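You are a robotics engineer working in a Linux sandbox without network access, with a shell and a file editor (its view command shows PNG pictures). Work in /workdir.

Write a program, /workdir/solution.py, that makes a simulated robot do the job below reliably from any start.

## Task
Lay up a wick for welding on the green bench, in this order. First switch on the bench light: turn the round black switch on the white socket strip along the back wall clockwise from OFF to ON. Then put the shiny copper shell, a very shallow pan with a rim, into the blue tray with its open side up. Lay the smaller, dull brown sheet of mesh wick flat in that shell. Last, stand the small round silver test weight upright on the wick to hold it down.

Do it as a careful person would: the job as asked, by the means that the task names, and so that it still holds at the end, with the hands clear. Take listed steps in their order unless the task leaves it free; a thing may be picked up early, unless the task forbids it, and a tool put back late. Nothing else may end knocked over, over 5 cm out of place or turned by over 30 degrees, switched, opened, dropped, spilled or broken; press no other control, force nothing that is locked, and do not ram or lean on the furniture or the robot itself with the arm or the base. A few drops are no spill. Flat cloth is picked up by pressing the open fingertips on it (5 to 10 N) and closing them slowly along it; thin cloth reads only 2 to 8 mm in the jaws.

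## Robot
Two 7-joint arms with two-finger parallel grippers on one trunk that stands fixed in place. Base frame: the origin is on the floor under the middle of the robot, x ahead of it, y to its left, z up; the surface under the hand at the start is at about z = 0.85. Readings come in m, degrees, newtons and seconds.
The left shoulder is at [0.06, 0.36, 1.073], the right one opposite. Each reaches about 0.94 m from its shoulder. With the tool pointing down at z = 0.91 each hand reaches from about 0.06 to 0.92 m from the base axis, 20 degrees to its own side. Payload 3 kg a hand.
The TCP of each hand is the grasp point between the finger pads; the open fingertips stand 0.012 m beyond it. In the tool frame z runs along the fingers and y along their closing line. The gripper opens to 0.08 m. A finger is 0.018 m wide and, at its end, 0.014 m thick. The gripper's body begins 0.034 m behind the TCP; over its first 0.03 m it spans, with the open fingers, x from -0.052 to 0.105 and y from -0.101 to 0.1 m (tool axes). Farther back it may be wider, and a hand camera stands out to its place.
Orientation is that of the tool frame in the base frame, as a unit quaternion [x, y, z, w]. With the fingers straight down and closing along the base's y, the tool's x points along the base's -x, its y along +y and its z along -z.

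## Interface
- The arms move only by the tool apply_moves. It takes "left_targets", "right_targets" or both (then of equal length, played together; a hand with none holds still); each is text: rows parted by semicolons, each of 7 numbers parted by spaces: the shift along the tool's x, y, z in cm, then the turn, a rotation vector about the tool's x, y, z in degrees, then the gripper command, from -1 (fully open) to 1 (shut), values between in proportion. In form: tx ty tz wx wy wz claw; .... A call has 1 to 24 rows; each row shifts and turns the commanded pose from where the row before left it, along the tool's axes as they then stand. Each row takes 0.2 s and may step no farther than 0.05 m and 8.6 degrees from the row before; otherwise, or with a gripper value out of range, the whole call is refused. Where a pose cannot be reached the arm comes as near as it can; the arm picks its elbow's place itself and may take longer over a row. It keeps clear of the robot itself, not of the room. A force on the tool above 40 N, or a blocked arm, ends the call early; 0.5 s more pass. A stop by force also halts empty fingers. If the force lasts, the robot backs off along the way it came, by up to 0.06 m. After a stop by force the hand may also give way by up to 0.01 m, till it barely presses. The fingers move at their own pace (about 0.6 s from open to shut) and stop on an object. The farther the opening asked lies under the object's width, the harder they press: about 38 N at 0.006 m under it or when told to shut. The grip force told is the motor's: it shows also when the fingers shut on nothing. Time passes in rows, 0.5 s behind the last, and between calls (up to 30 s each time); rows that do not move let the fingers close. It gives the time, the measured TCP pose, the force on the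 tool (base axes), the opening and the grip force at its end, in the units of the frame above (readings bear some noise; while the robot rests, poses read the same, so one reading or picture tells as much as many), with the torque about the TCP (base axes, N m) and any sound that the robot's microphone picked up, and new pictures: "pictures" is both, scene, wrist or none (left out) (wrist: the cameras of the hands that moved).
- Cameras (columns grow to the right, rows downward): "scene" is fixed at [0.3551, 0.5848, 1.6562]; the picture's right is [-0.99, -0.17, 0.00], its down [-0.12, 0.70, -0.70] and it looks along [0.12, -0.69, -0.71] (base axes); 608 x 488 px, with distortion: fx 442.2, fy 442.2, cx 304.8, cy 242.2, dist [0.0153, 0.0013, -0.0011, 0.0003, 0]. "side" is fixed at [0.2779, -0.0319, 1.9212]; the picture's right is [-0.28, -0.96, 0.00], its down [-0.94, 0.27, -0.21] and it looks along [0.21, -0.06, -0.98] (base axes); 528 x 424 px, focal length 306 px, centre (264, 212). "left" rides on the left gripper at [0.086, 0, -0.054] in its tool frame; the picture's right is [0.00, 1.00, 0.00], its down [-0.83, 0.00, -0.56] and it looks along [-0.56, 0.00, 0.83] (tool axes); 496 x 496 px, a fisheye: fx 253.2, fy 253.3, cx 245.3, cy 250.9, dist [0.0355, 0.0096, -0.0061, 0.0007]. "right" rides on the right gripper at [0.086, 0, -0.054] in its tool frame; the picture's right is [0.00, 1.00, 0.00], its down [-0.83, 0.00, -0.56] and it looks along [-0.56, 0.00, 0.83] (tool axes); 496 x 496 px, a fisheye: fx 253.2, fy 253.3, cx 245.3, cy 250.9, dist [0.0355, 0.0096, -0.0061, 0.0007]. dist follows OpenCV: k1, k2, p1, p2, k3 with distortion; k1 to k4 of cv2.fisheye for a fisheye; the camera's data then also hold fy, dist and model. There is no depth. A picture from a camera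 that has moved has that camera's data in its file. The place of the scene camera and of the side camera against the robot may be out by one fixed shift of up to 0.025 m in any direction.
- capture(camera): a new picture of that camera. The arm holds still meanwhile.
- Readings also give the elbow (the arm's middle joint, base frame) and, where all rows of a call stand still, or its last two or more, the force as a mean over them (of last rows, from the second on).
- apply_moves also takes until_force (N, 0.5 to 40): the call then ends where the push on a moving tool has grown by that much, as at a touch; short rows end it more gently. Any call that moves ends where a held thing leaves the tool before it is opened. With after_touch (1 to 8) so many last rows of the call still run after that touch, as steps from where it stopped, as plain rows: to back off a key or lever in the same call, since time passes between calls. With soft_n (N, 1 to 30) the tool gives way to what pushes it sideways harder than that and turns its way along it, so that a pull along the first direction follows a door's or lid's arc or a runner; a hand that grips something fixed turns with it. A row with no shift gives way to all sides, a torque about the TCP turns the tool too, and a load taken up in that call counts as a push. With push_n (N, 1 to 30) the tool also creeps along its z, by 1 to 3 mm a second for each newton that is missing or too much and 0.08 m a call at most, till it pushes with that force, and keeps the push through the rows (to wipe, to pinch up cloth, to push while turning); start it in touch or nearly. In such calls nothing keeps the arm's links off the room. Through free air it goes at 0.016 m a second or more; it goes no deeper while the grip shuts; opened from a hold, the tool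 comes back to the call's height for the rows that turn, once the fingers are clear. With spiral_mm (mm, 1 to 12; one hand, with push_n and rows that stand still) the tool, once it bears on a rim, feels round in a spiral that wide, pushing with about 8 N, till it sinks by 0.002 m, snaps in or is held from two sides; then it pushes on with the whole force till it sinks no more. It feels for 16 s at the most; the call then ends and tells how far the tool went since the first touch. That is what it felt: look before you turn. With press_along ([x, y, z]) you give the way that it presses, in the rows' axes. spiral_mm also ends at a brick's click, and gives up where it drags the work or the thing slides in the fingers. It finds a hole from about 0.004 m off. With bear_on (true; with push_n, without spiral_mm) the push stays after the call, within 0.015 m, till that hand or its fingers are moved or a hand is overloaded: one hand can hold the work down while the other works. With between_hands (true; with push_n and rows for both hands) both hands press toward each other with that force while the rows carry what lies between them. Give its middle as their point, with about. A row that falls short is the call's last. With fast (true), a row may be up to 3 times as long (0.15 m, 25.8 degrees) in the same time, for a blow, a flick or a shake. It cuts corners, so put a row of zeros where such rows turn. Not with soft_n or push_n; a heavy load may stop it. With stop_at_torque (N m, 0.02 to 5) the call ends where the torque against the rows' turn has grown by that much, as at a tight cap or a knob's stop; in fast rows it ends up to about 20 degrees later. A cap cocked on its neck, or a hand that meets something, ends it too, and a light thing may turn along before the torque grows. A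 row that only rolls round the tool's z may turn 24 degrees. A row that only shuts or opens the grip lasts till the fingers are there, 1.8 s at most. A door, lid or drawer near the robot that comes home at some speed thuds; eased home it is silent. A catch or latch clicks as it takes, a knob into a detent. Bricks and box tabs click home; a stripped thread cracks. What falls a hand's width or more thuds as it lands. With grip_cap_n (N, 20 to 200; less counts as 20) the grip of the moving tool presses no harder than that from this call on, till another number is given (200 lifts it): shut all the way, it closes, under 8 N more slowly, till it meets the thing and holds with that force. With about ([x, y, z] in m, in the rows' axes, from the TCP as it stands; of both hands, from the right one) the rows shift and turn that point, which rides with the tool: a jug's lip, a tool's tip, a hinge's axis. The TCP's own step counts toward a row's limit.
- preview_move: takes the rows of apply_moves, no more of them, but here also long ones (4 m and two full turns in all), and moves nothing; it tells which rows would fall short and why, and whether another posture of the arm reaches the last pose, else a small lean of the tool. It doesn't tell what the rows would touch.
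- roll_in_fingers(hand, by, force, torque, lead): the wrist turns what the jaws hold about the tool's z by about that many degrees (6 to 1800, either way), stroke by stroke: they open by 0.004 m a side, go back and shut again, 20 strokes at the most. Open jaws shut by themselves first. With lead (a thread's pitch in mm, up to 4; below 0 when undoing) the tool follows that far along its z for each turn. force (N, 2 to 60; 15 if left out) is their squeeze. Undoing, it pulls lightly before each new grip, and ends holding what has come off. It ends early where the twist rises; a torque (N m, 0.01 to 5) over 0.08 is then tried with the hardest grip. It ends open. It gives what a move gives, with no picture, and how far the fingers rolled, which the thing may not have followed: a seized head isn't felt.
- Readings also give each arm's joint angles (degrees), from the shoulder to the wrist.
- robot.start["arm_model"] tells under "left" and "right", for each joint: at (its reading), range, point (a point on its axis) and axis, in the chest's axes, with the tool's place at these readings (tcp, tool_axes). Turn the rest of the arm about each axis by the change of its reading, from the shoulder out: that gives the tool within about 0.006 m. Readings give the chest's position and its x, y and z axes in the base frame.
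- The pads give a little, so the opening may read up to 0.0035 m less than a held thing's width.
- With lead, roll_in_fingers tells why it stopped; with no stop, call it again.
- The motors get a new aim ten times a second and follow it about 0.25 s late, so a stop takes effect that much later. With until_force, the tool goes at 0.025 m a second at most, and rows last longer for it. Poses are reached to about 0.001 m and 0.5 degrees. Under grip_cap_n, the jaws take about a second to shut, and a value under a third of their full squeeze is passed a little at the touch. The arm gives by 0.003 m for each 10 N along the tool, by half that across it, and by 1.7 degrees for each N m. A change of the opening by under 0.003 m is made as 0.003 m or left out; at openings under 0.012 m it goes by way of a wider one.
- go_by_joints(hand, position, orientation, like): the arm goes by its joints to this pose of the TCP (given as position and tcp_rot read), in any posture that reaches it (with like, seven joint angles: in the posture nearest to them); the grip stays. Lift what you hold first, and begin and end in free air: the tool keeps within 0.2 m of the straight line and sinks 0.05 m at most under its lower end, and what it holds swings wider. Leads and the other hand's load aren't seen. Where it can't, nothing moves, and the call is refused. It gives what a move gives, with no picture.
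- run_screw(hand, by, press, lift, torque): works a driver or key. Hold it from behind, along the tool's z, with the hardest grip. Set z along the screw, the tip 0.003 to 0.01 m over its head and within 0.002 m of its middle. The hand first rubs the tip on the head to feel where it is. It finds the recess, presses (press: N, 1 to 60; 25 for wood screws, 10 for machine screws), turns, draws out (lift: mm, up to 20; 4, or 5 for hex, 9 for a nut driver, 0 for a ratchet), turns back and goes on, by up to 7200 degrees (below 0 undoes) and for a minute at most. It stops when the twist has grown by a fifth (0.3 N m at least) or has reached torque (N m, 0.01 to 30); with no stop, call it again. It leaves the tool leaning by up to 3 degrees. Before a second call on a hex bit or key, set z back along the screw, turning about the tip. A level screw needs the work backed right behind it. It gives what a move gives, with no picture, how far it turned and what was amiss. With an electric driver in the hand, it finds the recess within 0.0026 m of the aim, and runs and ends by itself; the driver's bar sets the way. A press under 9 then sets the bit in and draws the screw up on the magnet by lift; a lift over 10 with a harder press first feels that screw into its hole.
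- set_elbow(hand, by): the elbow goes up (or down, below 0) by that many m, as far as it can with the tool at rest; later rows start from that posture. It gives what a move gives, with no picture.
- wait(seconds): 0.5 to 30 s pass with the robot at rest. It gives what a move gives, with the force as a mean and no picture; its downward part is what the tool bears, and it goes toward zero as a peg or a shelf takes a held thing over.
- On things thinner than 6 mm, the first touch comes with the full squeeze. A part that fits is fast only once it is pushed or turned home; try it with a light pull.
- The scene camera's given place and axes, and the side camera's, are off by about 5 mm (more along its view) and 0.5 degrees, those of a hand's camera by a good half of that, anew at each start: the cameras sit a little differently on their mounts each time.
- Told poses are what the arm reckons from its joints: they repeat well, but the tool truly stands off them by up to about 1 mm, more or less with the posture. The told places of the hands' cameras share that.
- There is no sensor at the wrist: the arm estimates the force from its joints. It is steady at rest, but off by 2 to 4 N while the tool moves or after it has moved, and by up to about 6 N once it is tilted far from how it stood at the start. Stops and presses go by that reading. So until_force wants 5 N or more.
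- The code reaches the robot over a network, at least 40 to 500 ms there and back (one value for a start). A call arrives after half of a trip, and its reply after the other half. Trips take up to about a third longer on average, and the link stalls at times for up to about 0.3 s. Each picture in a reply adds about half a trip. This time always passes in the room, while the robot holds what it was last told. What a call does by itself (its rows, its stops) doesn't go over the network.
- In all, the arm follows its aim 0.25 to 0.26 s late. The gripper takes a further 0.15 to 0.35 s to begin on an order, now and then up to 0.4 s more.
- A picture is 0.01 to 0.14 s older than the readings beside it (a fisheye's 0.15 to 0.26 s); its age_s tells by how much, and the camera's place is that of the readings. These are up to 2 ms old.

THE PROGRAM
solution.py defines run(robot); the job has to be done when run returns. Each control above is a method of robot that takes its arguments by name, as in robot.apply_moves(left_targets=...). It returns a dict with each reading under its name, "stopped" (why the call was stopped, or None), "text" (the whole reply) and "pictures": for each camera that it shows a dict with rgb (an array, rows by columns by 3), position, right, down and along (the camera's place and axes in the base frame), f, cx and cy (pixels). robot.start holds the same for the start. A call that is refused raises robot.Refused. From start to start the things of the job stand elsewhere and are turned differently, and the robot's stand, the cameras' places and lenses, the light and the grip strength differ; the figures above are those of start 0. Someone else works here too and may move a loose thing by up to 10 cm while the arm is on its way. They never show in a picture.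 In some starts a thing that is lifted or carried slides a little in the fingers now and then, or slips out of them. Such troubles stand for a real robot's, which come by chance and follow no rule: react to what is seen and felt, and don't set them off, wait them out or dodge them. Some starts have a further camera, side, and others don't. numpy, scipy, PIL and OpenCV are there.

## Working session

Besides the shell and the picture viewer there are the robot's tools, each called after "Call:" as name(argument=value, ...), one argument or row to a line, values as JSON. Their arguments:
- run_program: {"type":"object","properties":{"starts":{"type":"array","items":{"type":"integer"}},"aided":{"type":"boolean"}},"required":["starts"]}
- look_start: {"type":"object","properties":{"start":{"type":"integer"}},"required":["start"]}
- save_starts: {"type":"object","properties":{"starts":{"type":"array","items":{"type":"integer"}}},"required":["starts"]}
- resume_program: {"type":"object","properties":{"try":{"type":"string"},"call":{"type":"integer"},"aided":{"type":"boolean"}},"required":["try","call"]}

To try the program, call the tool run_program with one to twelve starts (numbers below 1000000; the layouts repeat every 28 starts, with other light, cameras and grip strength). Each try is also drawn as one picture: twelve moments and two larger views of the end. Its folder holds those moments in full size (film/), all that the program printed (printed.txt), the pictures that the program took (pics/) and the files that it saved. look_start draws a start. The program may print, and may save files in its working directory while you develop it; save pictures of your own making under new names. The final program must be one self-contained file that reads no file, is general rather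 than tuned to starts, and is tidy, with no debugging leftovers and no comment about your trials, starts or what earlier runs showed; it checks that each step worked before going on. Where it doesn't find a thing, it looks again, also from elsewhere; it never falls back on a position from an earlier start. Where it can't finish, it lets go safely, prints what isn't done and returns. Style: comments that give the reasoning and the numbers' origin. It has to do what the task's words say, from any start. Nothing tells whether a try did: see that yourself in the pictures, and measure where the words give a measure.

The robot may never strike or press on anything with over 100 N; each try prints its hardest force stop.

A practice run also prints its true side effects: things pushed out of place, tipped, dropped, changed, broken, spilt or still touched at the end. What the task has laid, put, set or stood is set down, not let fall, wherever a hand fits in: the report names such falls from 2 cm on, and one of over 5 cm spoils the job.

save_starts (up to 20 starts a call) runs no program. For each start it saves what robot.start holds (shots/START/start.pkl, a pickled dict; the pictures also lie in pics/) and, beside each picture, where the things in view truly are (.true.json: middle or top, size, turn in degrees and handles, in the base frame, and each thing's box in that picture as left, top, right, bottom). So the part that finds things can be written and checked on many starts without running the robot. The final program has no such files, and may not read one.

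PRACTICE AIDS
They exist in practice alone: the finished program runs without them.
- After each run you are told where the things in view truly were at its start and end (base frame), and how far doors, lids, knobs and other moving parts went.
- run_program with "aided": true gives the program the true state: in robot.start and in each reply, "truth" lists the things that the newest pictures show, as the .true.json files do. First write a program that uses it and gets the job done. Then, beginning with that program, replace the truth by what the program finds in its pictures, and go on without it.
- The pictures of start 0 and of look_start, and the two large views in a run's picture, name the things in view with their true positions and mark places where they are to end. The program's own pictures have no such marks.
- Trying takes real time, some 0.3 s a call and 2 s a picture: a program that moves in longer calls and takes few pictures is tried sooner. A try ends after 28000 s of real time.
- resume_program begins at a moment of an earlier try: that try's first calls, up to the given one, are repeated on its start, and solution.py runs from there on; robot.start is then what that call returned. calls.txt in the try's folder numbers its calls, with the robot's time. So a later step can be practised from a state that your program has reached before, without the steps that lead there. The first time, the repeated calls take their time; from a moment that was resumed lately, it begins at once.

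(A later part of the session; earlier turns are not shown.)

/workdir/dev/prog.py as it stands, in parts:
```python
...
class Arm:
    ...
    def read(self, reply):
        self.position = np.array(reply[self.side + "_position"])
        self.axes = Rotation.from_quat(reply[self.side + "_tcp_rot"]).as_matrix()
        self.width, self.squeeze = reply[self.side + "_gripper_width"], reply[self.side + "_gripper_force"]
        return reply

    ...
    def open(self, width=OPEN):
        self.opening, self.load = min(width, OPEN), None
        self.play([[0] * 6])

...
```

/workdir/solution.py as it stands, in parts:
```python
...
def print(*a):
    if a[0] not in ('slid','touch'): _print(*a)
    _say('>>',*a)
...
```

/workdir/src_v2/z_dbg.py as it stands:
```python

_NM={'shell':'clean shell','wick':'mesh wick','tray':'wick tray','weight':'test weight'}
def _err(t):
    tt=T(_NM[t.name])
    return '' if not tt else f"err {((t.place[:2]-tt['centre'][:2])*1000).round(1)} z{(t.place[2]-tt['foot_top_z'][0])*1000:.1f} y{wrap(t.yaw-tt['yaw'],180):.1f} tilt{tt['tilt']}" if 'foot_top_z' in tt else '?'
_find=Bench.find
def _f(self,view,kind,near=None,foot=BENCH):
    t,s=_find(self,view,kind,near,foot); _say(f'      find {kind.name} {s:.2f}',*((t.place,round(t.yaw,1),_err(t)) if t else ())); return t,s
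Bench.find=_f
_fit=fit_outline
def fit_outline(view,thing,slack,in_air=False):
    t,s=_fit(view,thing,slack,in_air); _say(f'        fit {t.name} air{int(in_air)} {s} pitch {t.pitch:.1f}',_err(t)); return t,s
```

Call:
run_program(
  starts=[3029,3032,3034,3035,3036,3045,3046,3047,3049,3050],
  aided=true,
)

```text
start 3029: the program ran to its end; ended at 365 s after 209 calls; force stops 1, the hardest at 40 N; side effects: clean shell was let fall 3 cm into its place; picture: runs/037_start3029/film.png
truly, at the start (base frame, m): wick bench light switch middle [0.929, -0.02, 1.05], turned to 0.0 degrees (shut 0.0, open 90.0); clean shell middle [0.316, -0.227, 0.852], turned -1.0 degrees; wick tray top [0.502, 0.122, 0.854], turned -108.0 degrees; mesh wick middle [0.351, 0.144, 0.851], turned -178.0 degrees; test weight middle [0.324, 0.22, 0.872], turned -94.0 degrees; spot welder power switch middle [0.548, -0.22, 0.91], turned to 0.0 degrees (shut 0.0, open 90.0); spot welder ram middle [0.635, -0.45, 1.049], slid to -0.0 (shut 0.0, open 0.04); spot welder lever middle [0.674, -0.501, 1.172], turned to -0.0 degrees (shut 0.0, open 75.0); wick tray middle [0.502, 0.122, 0.864], turned -108.0 degrees
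truly, at the end (base frame, m): wick bench light switch middle [0.929, -0.02, 1.05], turned to 90.0 degrees (shut 0.0, open 90.0); clean shell middle [0.489, 0.097, 0.856], turned -19.0 degrees; wick tray top [0.503, 0.122, 0.854], turned -108.0 degrees; mesh wick middle [0.489, 0.096, 0.858], turned 161.0 degrees; test weight middle [0.49, 0.097, 0.881], turned -99.0 degrees; wick tray middle [0.503, 0.122, 0.864], turned -108.0 degrees; contact thermometer middle [0.375, 0.764, 0.862], turned 70.0 degrees; spot welder power switch middle [0.548, -0.22, 0.91], turned to 0.0 degrees (shut 0.0, open 90.0)
truly, parts that move: wick bench light switch turns from 0 (shut) to 90 (open) degrees: 0 at the start, 0 to 90 on the way, 90 at the end; spot welder power switch turns from 0 (shut) to 90 (open) degrees: 0 at the start, 0 to 0 on the way, 0 at the end; spot welder ram slides from 0 (shut) to 40 (open) mm: -0 at the start, -0 to -0 on the way, -0 at the end; spot welder lever turns from 0 (shut) to 75 (open) degrees: -0 at the start, -0 to -0 on the way, -0 at the end; wick bench shells drawer slides from 0 (shut) to 384 (open) mm: 0 at the start, 0 to 0 on the way, 0 at the end; wick bench powder drawer slides from 0 (shut) to 384 (open) mm: 0 at the start, 0 to 0 on the way, 0 at the end
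With the shell: the shell slipped out of the fingers
With the wick: the wick slipped out of the fingers
With the wick: the jaws didn't close on the wick
With the wick: the jaws didn't close on the wick
With the wick: the wick slipped out of the fingers
END wick [ 0.3 -0.9  2. ] yaw 0 tilt 0 | weight [ 0.6  1.3 23. ] tilt 0 | shell [28. -6. -8.] 0
Done: the light switched on, the shell in the tray, the wick in the shell, the weight upright on the wick

start 3032: the program ran to its end; ended at 239 s after 127 calls; force stops 0; side effects: none; picture: runs/037_start3032/film.png
truly, at the start (base frame, m): wick bench light switch middle [0.929, -0.02, 1.05], turned to 0.0 degrees (shut 0.0, open 90.0); clean shell middle [0.394, -0.194, 0.852], turned -79.0 degrees; wick tray top [0.475, -0.008, 0.854], turned -103.0 degrees; mesh wick middle [0.317, 0.062, 0.851], turned 161.0 degrees; test weight middle [0.263, -0.019, 0.872], turned -31.0 degrees; spot welder lever middle [0.673, -0.501, 1.172], turned to -0.0 degrees (shut 0.0, open 75.0); spot welder ram middle [0.635, -0.45, 1.049], slid to -0.0 (shut 0.0, open 0.04); spot welder power switch middle [0.548, -0.22, 0.91], turned to 0.0 degrees (shut 0.0, open 90.0); mesh roll middle [0.76, 0.12, 1.6], turned -91.0 degrees; wick tray middle [0.475, -0.008, 0.864], turned -103.0 degrees
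truly, at the end (base frame, m): wick bench light switch middle [0.929, -0.02, 1.05], turned to 90.0 degrees (shut 0.0, open 90.0); clean shell middle [0.468, 0.014, 0.856], turned -13.0 degrees; wick tray top [0.475, -0.008, 0.854], turned -103.0 degrees; mesh wick middle [0.469, 0.014, 0.858], turned 167.0 degrees; test weight middle [0.47, 0.013, 0.881], turned -28.0 degrees; wick tray middle [0.475, -0.008, 0.864], turned -103.0 degrees; spot welder power switch middle [0.548, -0.22, 0.91], turned to 0.0 degrees (shut 0.0, open 90.0); spot welder lever middle [0.673, -0.501, 1.172], turned to -0.0 degrees (shut 0.0, open 75.0); spot welder ram middle [0.635, -0.45, 1.049], slid to -0.0 (shut 0.0, open 0.04); hand brush middle [0.29, -0.811, 0.889], turned 90.0 degrees; powder spoon middle [0.39, -0.73, 0.857], turned -10.0 degrees
truly, parts that move: wick bench light switch turns from 0 (shut) to 90 (open) degrees: 0 at the start, 0 to 90 on the way, 90 at the end; spot welder lever turns from 0 (shut) to 75 (open) degrees: -0 at the start, -0 to -0 on the way, -0 at the end; spot welder ram slides from 0 (shut) to 40 (open) mm: -0 at the start, -0 to -0 on the way, -0 at the end; spot welder power switch turns from 0 (shut) to 90 (open) degrees: 0 at the start, 0 to 0 on the way, 0 at the end; wick bench shells drawer slides from 0 (shut) to 384 (open) mm: 0 at the start, 0 to 0 on the way, 0 at the end
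END wick [1.  0.2 2. ] yaw 0 tilt 0 | weight [ 1.2 -0.7 23. ] tilt 0 | shell [-20. -12.  -8.] 0
Done: the light switched on, the shell in the tray, the wick in the shell, the weight upright on the wick

start 3034: the program ran to its end; ended at 202 s after 100 calls; force stops 0; side effects: none; picture: runs/037_start3034/film.png
truly, at the start (base frame, m): wick bench light switch middle [0.929, 0.03, 1.05], turned to 0.0 degrees (shut 0.0, open 90.0); clean shell middle [0.5, -0.188, 0.852], turned -108.0 degrees; wick tray top [0.504, 0.062, 0.854], turned -95.0 degrees; mesh wick middle [0.349, -0.101, 0.851], turned -47.0 degrees; test weight middle [0.402, 0.266, 0.872], turned 114.0 degrees; spot welder ram middle [0.635, -0.4, 1.049], slid to -0.0 (shut 0.0, open 0.04); spot welder lever middle [0.673, -0.451, 1.172], turned to -0.0 degrees (shut 0.0, open 75.0); spot welder power switch middle [0.548, -0.17, 0.91], turned to 0.0 degrees (shut 0.0, open 90.0)
truly, at the end (base frame, m): wick bench light switch middle [0.929, 0.03, 1.05], turned to 90.0 degrees (shut 0.0, open 90.0); clean shell middle [0.491, 0.064, 0.856], turned 175.0 degrees; wick tray top [0.504, 0.063, 0.854], turned -95.0 degrees; mesh wick middle [0.49, 0.063, 0.858], turned -5.0 degrees; test weight middle [0.492, 0.063, 0.881], turned 109.0 degrees; wick tray middle [0.504, 0.063, 0.864], turned -95.0 degrees; spot welder power switch middle [0.548, -0.17, 0.91], turned to 0.0 degrees (shut 0.0, open 90.0); hand brush middle [0.29, -0.761, 0.889], turned 90.0 degrees; spot welder lever middle [0.673, -0.451, 1.172], turned to -0.0 degrees (shut 0.0, open 75.0); spot welder ram middle [0.635, -0.4, 1.049], slid to -0.0 (shut 0.0, open 0.04); powder spoon middle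 [0.39, -0.68, 0.857], turned -10.0 degrees; powder cup middle [0.43, -0.77, 0.888], turned 90.0 degrees
truly, parts that move: wick bench light switch turns from 0 (shut) to 90 (open) degrees: 0 at the start, 0 to 90 on the way, 90 at the end; spot welder ram slides from 0 (shut) to 40 (open) mm: -0 at the start, -0 to -0 on the way, -0 at the end; spot welder lever turns from 0 (shut) to 75 (open) degrees: -0 at the start, -0 to -0 on the way, -0 at the end; spot welder power switch turns from 0 (shut) to 90 (open) degrees: 0 at the start, 0 to 0 on the way, 0 at the end
END wick [0.9 1.1 2. ] yaw 0 tilt 0 | weight [-2.  -0.2 23. ] tilt 0 | shell [  0. -13.  -8.] 0
Done: the light switched on, the shell in the tray, the wick in the shell, the weight upright on the wick

start 3035: the program ran to its end; ended at 235 s after 134 calls; force stops 0; side effects: none; picture: runs/037_start3035/film.png
truly, at the start (base frame, m): wick bench light switch middle [0.929, -0.02, 1.05], turned to 0.0 degrees (shut 0.0, open 90.0); clean shell middle [0.445, -0.198, 0.852], turned -95.0 degrees; wick tray top [0.433, 0.182, 0.854], turned 29.0 degrees; mesh wick middle [0.266, -0.158, 0.851], turned 174.0 degrees; test weight middle [0.357, -0.026, 0.872], turned -123.0 degrees; spot welder ram middle [0.635, -0.45, 1.049], slid to -0.0 (shut 0.0, open 0.04); spot welder lever middle [0.673, -0.501, 1.172], turned to -0.0 degrees (shut 0.0, open 75.0); spot welder power switch middle [0.548, -0.22, 0.91], turned to 0.0 degrees (shut 0.0, open 90.0); wick tray middle [0.433, 0.182, 0.864], turned 29.0 degrees
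truly, at the end (base frame, m): wick bench light switch middle [0.929, -0.02, 1.05], turned to 90.0 degrees (shut 0.0, open 90.0); clean shell middle [0.433, 0.182, 0.856], turned -61.0 degrees; wick tray top [0.433, 0.182, 0.854], turned 29.0 degrees; mesh wick middle [0.432, 0.183, 0.858], turned -62.0 degrees; test weight middle [0.433, 0.181, 0.881], turned -124.0 degrees; wick tray middle [0.433, 0.182, 0.864], turned 29.0 degrees; spot welder lever middle [0.673, -0.501, 1.172], turned to -0.0 degrees (shut 0.0, open 75.0); spot welder ram middle [0.635, -0.45, 1.049], slid to -0.0 (shut 0.0, open 0.04); hand brush middle [0.29, -0.811, 0.889], turned 90.0 degrees; spot welder power switch middle [0.548, -0.22, 0.91], turned to 0.0 degrees (shut 0.0, open 90.0); powder spoon middle [0.39, -0.73, 0.857], turned -10.0 degrees
truly, parts that move: wick bench light switch turns from 0 (shut) to 90 (open) degrees: 0 at the start, 0 to 90 on the way, 90 at the end; spot welder ram slides from 0 (shut) to 40 (open) mm: -0 at the start, -0 to -0 on the way, -0 at the end; spot welder lever turns from 0 (shut) to 75 (open) degrees: -0 at the start, -0 to -0 on the way, -0 at the end; spot welder power switch turns from 0 (shut) to 90 (open) degrees: 0 at the start, 0 to 0 on the way, 0 at the end; wick bench shells drawer slides from 0 (shut) to 384 (open) mm: 0 at the start, 0 to 0 on the way, 0 at the end
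With the wick: the wick isn't where it was seen
END wick [-1.4 -0.4  2. ] yaw -1 tilt 0 | weight [ 2.2 -0.1 23. ] tilt 0 | shell [ 0.  0. -8.] 0
Done: the light switched on, the shell in the tray, the wick in the shell, the weight upright on the wick

start 3036: the program ran to its end; ended at 202 s after 113 calls; force stops 0; side effects: none; picture: runs/037_start3036/film.png
truly, at the start (base frame, m): wick bench light switch middle [0.929, -0.02, 1.05], turned to 0.0 degrees (shut 0.0, open 90.0); clean shell middle [0.48, -0.335, 0.852], turned 21.0 degrees; wick tray top [0.459, 0.101, 0.854], turned 92.0 degrees; mesh wick middle [0.472, -0.077, 0.851], turned -110.0 degrees; test weight middle [0.302, 0.179, 0.872], turned -161.0 degrees; spot welder lever middle [0.673, -0.501, 1.172], turned to -0.0 degrees (shut 0.0, open 75.0); spot welder ram middle [0.635, -0.45, 1.049], slid to -0.0 (shut 0.0, open 0.04); spot welder power switch middle [0.548, -0.22, 0.91], turned to 0.0 degrees (shut 0.0, open 90.0); wick tray middle [0.459, 0.101, 0.864], turned 92.0 degrees; powder can middle [0.764, -0.199, 1.574], turned -88.0 degrees; mesh roll middle [0.76, 0.12, 1.6], turned -91.0 degrees
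truly, at the end (base frame, m): wick bench light switch middle [0.929, -0.02, 1.05], turned to 90.0 degrees (shut 0.0, open 90.0); clean shell middle [0.46, 0.1, 0.856], turned 2.0 degrees; wick tray top [0.459, 0.101, 0.854], turned 92.0 degrees; mesh wick middle [0.461, 0.099, 0.858], turned -178.0 degrees; test weight middle [0.46, 0.099, 0.881], turned -159.0 degrees; wick tray middle [0.459, 0.101, 0.864], turned 92.0 degrees; contact thermometer middle [0.375, 0.764, 0.862], turned 70.0 degrees; spot welder power switch middle [0.548, -0.22, 0.91], turned to 0.0 degrees (shut 0.0, open 90.0)
truly, parts that move: wick bench light switch turns from 0 (shut) to 90 (open) degrees: 0 at the start, 0 to 90 on the way, 90 at the end; spot welder lever turns from 0 (shut) to 75 (open) degrees: -0 at the start, -0 to -0 on the way, -0 at the end; spot welder ram slides from 0 (shut) to 40 (open) mm: -0 at the start, -0 to -0 on the way, -0 at the end; spot welder power switch turns from 0 (shut) to 90 (open) degrees: 0 at the start, 0 to 0 on the way, 0 at the end
END wick [ 1. -1.  2.] yaw 0 tilt 0 | weight [-1.  0. 23.] tilt 0 | shell [-1. -1. -8.] 0
Done: the light switched on, the shell in the tray, the wick in the shell, the weight upright on the wick

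start 3045: the program ran to its end; ended at 210 s after 114 calls; force stops 0; side effects: none; picture: runs/037_start3045/film.png
truly, at the start (base frame, m): wick bench light switch middle [0.979, -0.07, 1.05], turned to 0.0 degrees (shut 0.0, open 90.0); clean shell middle [0.517, -0.286, 0.852], turned -127.0 degrees; wick tray top [0.481, -0.06, 0.854], turned 83.0 degrees; mesh wick middle [0.313, -0.05, 0.851], turned -61.0 degrees; test weight middle [0.324, 0.075, 0.872], turned 168.0 degrees; spot welder lever middle [0.723, -0.551, 1.172], turned to -0.0 degrees (shut 0.0, open 75.0); spot welder ram middle [0.685, -0.5, 1.049], slid to -0.0 (shut 0.0, open 0.04); spot welder power switch middle [0.598, -0.27, 0.91], turned to 0.0 degrees (shut 0.0, open 90.0); powder can middle [0.815, -0.369, 1.574], turned -92.0 degrees; powder can middle [0.814, -0.485, 1.574], turned -87.0 degrees; wick tray middle [0.481, -0.06, 0.864], turned 83.0 degrees
truly, at the end (base frame, m): wick bench light switch middle [0.979, -0.07, 1.05], turned to 90.0 degrees (shut 0.0, open 90.0); clean shell middle [0.481, -0.061, 0.856], turned 173.0 degrees; wick tray top [0.481, -0.06, 0.854], turned 83.0 degrees; mesh wick middle [0.479, -0.062, 0.858], turned -7.0 degrees; test weight middle [0.482, -0.061, 0.881], turned 160.0 degrees; wick tray middle [0.481, -0.06, 0.864], turned 83.0 degrees; spot welder power switch middle [0.598, -0.27, 0.91], turned to 0.0 degrees (shut 0.0, open 90.0); contact thermometer middle [0.425, 0.714, 0.862], turned 70.0 degrees
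truly, parts that move: wick bench light switch turns from 0 (shut) to 90 (open) degrees: 0 at the start, 0 to 90 on the way, 90 at the end; spot welder lever turns from 0 (shut) to 75 (open) degrees: -0 at the start, -0 to -0 on the way, -0 at the end; spot welder ram slides from 0 (shut) to 40 (open) mm: -0 at the start, -0 to -0 on the way, -0 at the end; spot welder power switch turns from 0 (shut) to 90 (open) degrees: 0 at the start, 0 to 0 on the way, 0 at the end; wick bench shells drawer slides from 0 (shut) to 384 (open) mm: 0 at the start, 0 to 0 on the way, 0 at the end
With the wick: the wick isn't where it was seen
END wick [1.9 1.2 2. ] yaw 0 tilt 0 | weight [-2.9 -1.4 23. ] tilt 0 | shell [-1. -0. -8.] 0
Done: the light switched on, the shell in the tray, the wick in the shell, the weight upright on the wick

start 3046: the program ran to its end; ended at 184 s after 91 calls; force stops 0; side effects: none; picture: runs/037_start3046/film.png
truly, at the start (base frame, m): wick bench light switch middle [0.929, -0.02, 1.05], turned to 0.0 degrees (shut 0.0, open 90.0); clean shell middle [0.314, -0.087, 0.852], turned -90.0 degrees; wick tray top [0.471, -0.147, 0.854], turned 83.0 degrees; mesh wick middle [0.474, 0.199, 0.851], turned -152.0 degrees; test weight middle [0.358, 0.213, 0.872], turned -43.0 degrees; spot welder lever middle [0.673, -0.501, 1.172], turned to -0.0 degrees (shut 0.0, open 75.0); spot welder ram middle [0.635, -0.45, 1.049], slid to -0.0 (shut 0.0, open 0.04); spot welder power switch middle [0.548, -0.22, 0.91], turned to 0.0 degrees (shut 0.0, open 90.0); wick tray middle [0.471, -0.147, 0.864], turned 83.0 degrees
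truly, at the end (base frame, m): wick bench light switch middle [0.929, -0.02, 1.05], turned to 90.0 degrees (shut 0.0, open 90.0); clean shell middle [0.461, -0.125, 0.856], turned 173.0 degrees; wick tray top [0.471, -0.147, 0.854], turned 83.0 degrees; mesh wick middle [0.461, -0.126, 0.858], turned 173.0 degrees; test weight middle [0.462, -0.125, 0.881], turned -81.0 degrees; spot welder power switch middle [0.548, -0.22, 0.91], turned to 0.0 degrees (shut 0.0, open 90.0); wick tray middle [0.471, -0.147, 0.864], turned 83.0 degrees; spot welder ram middle [0.635, -0.45, 1.049], slid to -0.0 (shut 0.0, open 0.04); contact thermometer middle [0.375, 0.764, 0.862], turned 70.0 degrees; spot welder lever middle [0.673, -0.501, 1.172], turned to -0.0 degrees (shut 0.0, open 75.0)
truly, parts that move: wick bench light switch turns from 0 (shut) to 90 (open) degrees: 0 at the start, 0 to 90 on the way, 90 at the end; spot welder lever turns from 0 (shut) to 75 (open) degrees: -0 at the start, -0 to -0 on the way, -0 at the end; spot welder ram slides from 0 (shut) to 40 (open) mm: -0 at the start, -0 to -0 on the way, -0 at the end; spot welder power switch turns from 0 (shut) to 90 (open) degrees: 0 at the start, 0 to 0 on the way, 0 at the end
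END wick [-0.1  1.   2. ] yaw 0 tilt 0 | weight [-0.9 -1.1 23. ] tilt 0 | shell [21. 13. -8.] 0
Done: the light switched on, the shell in the tray, the wick in the shell, the weight upright on the wick

start 3047: the program ran to its end; ended at 220 s after 100 calls; force stops 0; side effects: none; picture: runs/037_start3047/film.png
truly, at the start (base frame, m): wick bench light switch middle [0.929, -0.02, 1.05], turned to 0.0 degrees (shut 0.0, open 90.0); clean shell middle [0.313, -0.322, 0.852], turned -139.0 degrees; wick tray top [0.488, -0.013, 0.854], turned -115.0 degrees; mesh wick middle [0.273, -0.03, 0.851], turned -147.0 degrees; test weight middle [0.335, 0.096, 0.872], turned -141.0 degrees; spot welder lever middle [0.673, -0.501, 1.172], turned to -0.0 degrees (shut 0.0, open 75.0); spot welder ram middle [0.635, -0.45, 1.049], slid to -0.0 (shut 0.0, open 0.04); spot welder power switch middle [0.548, -0.22, 0.91], turned to 0.0 degrees (shut 0.0, open 90.0); mesh roll middle [0.76, 0.12, 1.6], turned -91.0 degrees; mesh roll middle [0.76, 0.016, 1.6], turned -90.0 degrees; wick tray middle [0.488, -0.013, 0.864], turned -115.0 degrees
truly, at the end (base frame, m): wick bench light switch middle [0.929, -0.02, 1.05], turned to 90.0 degrees (shut 0.0, open 90.0); clean shell middle [0.486, 0.006, 0.856], turned 156.0 degrees; wick tray top [0.487, -0.016, 0.854], turned -115.0 degrees; mesh wick middle [0.485, 0.008, 0.858], turned 155.0 degrees; test weight middle [0.486, 0.006, 0.881], turned -135.0 degrees; wick tray middle [0.487, -0.016, 0.864], turned -115.0 degrees; spot welder power switch middle [0.548, -0.22, 0.91], turned to 0.0 degrees (shut 0.0, open 90.0); spot welder lever middle [0.673, -0.501, 1.172], turned to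 -0.0 degrees (shut 0.0, open 75.0); spot welder ram middle [0.635, -0.45, 1.049], slid to -0.0 (shut 0.0, open 0.04); hand brush middle [0.29, -0.811, 0.889], turned 90.0 degrees; powder spoon middle [0.39, -0.73, 0.857], turned -10.0 degrees
truly, parts that move: wick bench light switch turns from 0 (shut) to 90 (open) degrees: 0 at the start, 0 to 90 on the way, 90 at the end; spot welder lever turns from 0 (shut) to 75 (open) degrees: -0 at the start, -0 to -0 on the way, -0 at the end; spot welder ram slides from 0 (shut) to 40 (open) mm: -0 at the start, -0 to -0 on the way, -0 at the end; spot welder power switch turns from 0 (shut) to 90 (open) degrees: 0 at the start, 0 to 0 on the way, 0 at the end; wick bench shells drawer slides from 0 (shut) to 384 (open) mm: 0 at the start, 0 to 0 on the way, 0 at the end
END wick [ 1.7 -1.4  2. ] yaw -1 tilt 0 | weight [-1.7  1.4 23. ] tilt 0 | shell [-20. -10.  -8.] 0
Done: the light switched on, the shell in the tray, the wick in the shell, the weight upright on the wick

start 3049: the program ran to its end; ended at 235 s after 130 calls; force stops 0; side effects: clean shell was let fall 3 cm into its place; picture: runs/037_start3049/film.png
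truly, at the start (base frame, m): wick bench light switch middle [0.929, 0.03, 1.05], turned to 0.0 degrees (shut 0.0, open 90.0); clean shell middle [0.416, -0.172, 0.852], turned 177.0 degrees; wick tray top [0.384, 0.094, 0.854], turned 18.0 degrees; mesh wick middle [0.264, 0.271, 0.851], turned -42.0 degrees; test weight middle [0.469, 0.293, 0.872], turned -76.0 degrees; spot welder lever middle [0.674, -0.451, 1.172], turned to -0.0 degrees (shut 0.0, open 75.0); spot welder ram middle [0.635, -0.4, 1.049], slid to -0.0 (shut 0.0, open 0.04); spot welder power switch middle [0.548, -0.17, 0.91], turned to 0.0 degrees (shut 0.0, open 90.0); powder can middle [0.764, -0.149, 1.574], turned -88.0 degrees; powder can middle [0.765, -0.269, 1.574], turned -92.0 degrees; mesh roll middle [0.76, -0.041, 1.6], turned -87.0 degrees; powder can middle [0.764, -0.385, 1.574], turned -87.0 degrees
truly, at the end (base frame, m): wick bench light switch middle [0.929, 0.03, 1.05], turned to 90.0 degrees (shut 0.0, open 90.0); clean shell middle [0.385, 0.094, 0.856], turned -161.0 degrees; wick tray top [0.384, 0.094, 0.854], turned 18.0 degrees; mesh wick middle [0.384, 0.093, 0.858], turned 19.0 degrees; test weight middle [0.387, 0.094, 0.881], turned -87.0 degrees; wick tray middle [0.384, 0.094, 0.864], turned 18.0 degrees; spot welder power switch middle [0.548, -0.17, 0.91], turned to 0.0 degrees (shut 0.0, open 90.0); hand brush middle [0.29, -0.761, 0.889], turned 90.0 degrees; spot welder lever middle [0.674, -0.451, 1.172], turned to -0.0 degrees (shut 0.0, open 75.0); spot welder ram middle [0.635, -0.4, 1.049], slid to -0.0 (shut 0.0, open 0.04); powder spoon middle [0.39, -0.68, 0.857], turned -10.0 degrees; powder cup middle [0.43, -0.77, 0.888], turned 90.0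 degrees
truly, parts that move: wick bench light switch turns from 0 (shut) to 90 (open) degrees: 0 at the start, 0 to 90 on the way, 90 at the end; spot welder lever turns from 0 (shut) to 75 (open) degrees: -0 at the start, -0 to -0 on the way, -0 at the end; spot welder ram slides from 0 (shut) to 40 (open) mm: -0 at the start, -0 to -0 on the way, -0 at the end; spot welder power switch turns from 0 (shut) to 90 (open) degrees: 0 at the start, 0 to 0 on the way, 0 at the end; wick bench shells drawer slides from 0 (shut) to 384 (open) mm: 0 at the start, 0 to 0 on the way, 0 at the end
With the shell: the shell slipped out of the fingers
With the weight: the weight slipped out of the fingers
With the weight: the weight slipped out of the fingers
END wick [1.3 0.6 2. ] yaw 0 tilt 0 | weight [-3.2  0.  23. ] tilt 0 | shell [ 1. -0. -8.] 0
Done: the light switched on, the shell in the tray, the wick in the shell, the weight upright on the wick

start 3050: the program ran to its end; ended at 172 s after 92 calls; force stops 1, the hardest at 40 N; side effects: none; picture: runs/037_start3050/film.png
truly, at the start (base frame, m): wick bench light switch middle [0.929, 0.03, 1.05], turned to 0.0 degrees (shut 0.0, open 90.0); clean shell middle [0.33, -0.317, 0.852], turned 74.0 degrees; wick tray top [0.472, -0.136, 0.854], turned -86.0 degrees; mesh wick middle [0.274, -0.016, 0.851], turned -61.0 degrees; test weight middle [0.382, 0.239, 0.872], turned 97.0 degrees; spot welder lever middle [0.673, -0.451, 1.172], turned to -0.0 degrees (shut 0.0, open 75.0); spot welder ram middle [0.635, -0.4, 1.049], slid to -0.0 (shut 0.0, open 0.04); spot welder power switch middle [0.548, -0.17, 0.91], turned to 0.0 degrees (shut 0.0, open 90.0); mesh roll middle [0.76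, 0.17, 1.6], turned -91.0 degrees; mesh roll middle [0.76, 0.066, 1.6], turned -90.0 degrees; powder can middle [0.765, -0.498, 1.574], turned -87.0 degrees; mesh roll middle [0.76, -0.042, 1.6], turned -87.0 degrees; wick tray middle [0.472, -0.136, 0.864], turned -86.0 degrees
truly, at the end (base frame, m): wick bench light switch middle [0.929, 0.03, 1.05], turned to 90.0 degrees (shut 0.0, open 90.0); clean shell middle [0.459, -0.116, 0.856], turned -176.0 degrees; wick tray top [0.472, -0.136, 0.854], turned -86.0 degrees; mesh wick middle [0.459, -0.115, 0.858], turned 4.0 degrees; test weight middle [0.459, -0.115, 0.881], turned 56.0 degrees; spot welder power switch middle [0.548, -0.17, 0.91], turned to 0.0 degrees (shut 0.0, open 90.0); wick tray middle [0.472, -0.136, 0.864], turned -86.0 degrees; spot welder ram middle [0.635, -0.4, 1.049], slid to -0.0 (shut 0.0, open 0.04); spot welder lever middle [0.673, -0.451, 1.172], turned to -0.0 degrees (shut 0.0, open 75.0); contact thermometer middle [0.375, 0.814, 0.862], turned 70.0 degrees
truly, parts that move: wick bench light switch turns from 0 (shut) to 90 (open) degrees: 0 at the start, 0 to 90 on the way, 90 at the end; spot welder lever turns from 0 (shut) to 75 (open) degrees: -0 at the start, -0 to -0 on the way, -0 at the end; spot welder ram slides from 0 (shut) to 40 (open) mm: -0 at the start, -0 to -0 on the way, -0 at the end; spot welder power switch turns from 0 (shut) to 90 (open) degrees: 0 at the start, 0 to 0 on the way, 0 at the end; wick bench shells drawer slides from 0 (shut) to 384 (open) mm: 0 at the start, 0 to 0 on the way, 0 at the end
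END wick [-0.1 -1.   2. ] yaw 0 tilt 0 | weight [ 0.  0. 23.] tilt 0 | shell [-21. -12.  -8.] 0
Done: the light switched on, the shell in the tray, the wick in the shell, the weight upright on the wick
```

```bash
cd /workdir; sed -n 254,276p src/h_job.py; awk 'length>120' dev/prog.py | wc -l; python -m pyflakes dev/prog.py 2>&1 | head; grep -n -i "start [0-9]\|trial\|debug\|earlier run\|truth\|layout" dev/prog.py; grep -n "print(" dev/prog.py | cut -c1-140; wc -l dev/prog.py
```

```text
            price += 0.002 * arm.strain(position, yaw) + 0.00003 * abs(pose[3] - arm.yaw) - 0.1 * welder
            if room > 0.002 and price < np.inf:
                ways.append((price - min(room, ROOMY) - 0.004 * self.is_over(pose), pose))
        if not ways:
            raise Trouble(f"there is no room to set the {load.name} down")
        return min(ways, key=lambda way: way[0])[1]

    def is_over(self, pose):
        return apart(pose[:2], self.arm.position[:2]) < 0.008 and abs(pose[3] - self.arm.yaw) < 5

    def way_over(self, load, pose):
        """The legs that lift the load and carry it, level and round whatever is in the way, to over a pose."""
        start = self.arm.at_height(CARRY - load.place[2])
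        corners = self.bench.route(self.arm, start, raised(pose, start[2] - pose[2]), load)
        step = 0.02 if load.name == "weight" else 0.04  # should the weight slip, it mustn't be driven into the tray
        return [(start, 0.015), *((corner, step) for corner in corners)]

    def carry(self, legs):
        stopped = self.arm.follow(legs)
        if stopped:
            raise Trouble(f"the {self.arm.side} hand was stopped on its way: {stopped}")

    def aim(self, load):
0
python3.13: No module named pyflakes
390:            trial = posed(change)
391:            across = np.cross(sights, tangents[found] @ trial.axes.T)
392:            gaps = np.sum((trial.place + rim[found] @ trial.axes.T - view.origin) * across, axis=1)
788:                print("At the switch:", trouble)
1104:            print("On the way to a close look:", trouble)
1525:                print(f"With the {kind.name}:", trouble)
1541:        print("Giving up:", trouble)
1546:            print("Clearing the hands:", trouble)
1549:        print("In doubt: no picture showed the shell's open side.")
1550:    print("Not done: " + ", ".join(STEPS[done:]) if STEPS[done:] else "Done: " + ", ".join(STEPS))
1550 dev/prog.py
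```

```bash
cd /workdir; rm -rf src_v6; cp -r src src_v6; sh dev/build.sh src/z_dbg.py; cp dev/prog.py solution.py; python -c "import ast,sys; ast.parse(open('solution.py').read())"; python - <<'E'
import ast,re
src=open('/workdir/solution.py').read(); t=ast.parse(src)
names=[n.name for n in ast.walk(t) if isinstance(n,(ast.FunctionDef,ast.ClassDef))]+[x.id for n in t.body if isinstance(n,ast.Assign) for g in n.targets for x in ast.walk(g) if isinstance(x,ast.Name)]
print([n for n in names if len(re.findall(r'\b'+n+r'\b',src))<2])
E
tail -3 solution.py
```

```text
[]
    if done > 1 and not job.open_side_up:
        print("In doubt: no picture showed the shell's open side.")
    print("Not done: " + ", ".join(STEPS[done:]) if STEPS[done:] else "Done: " + ", ".join(STEPS))
```

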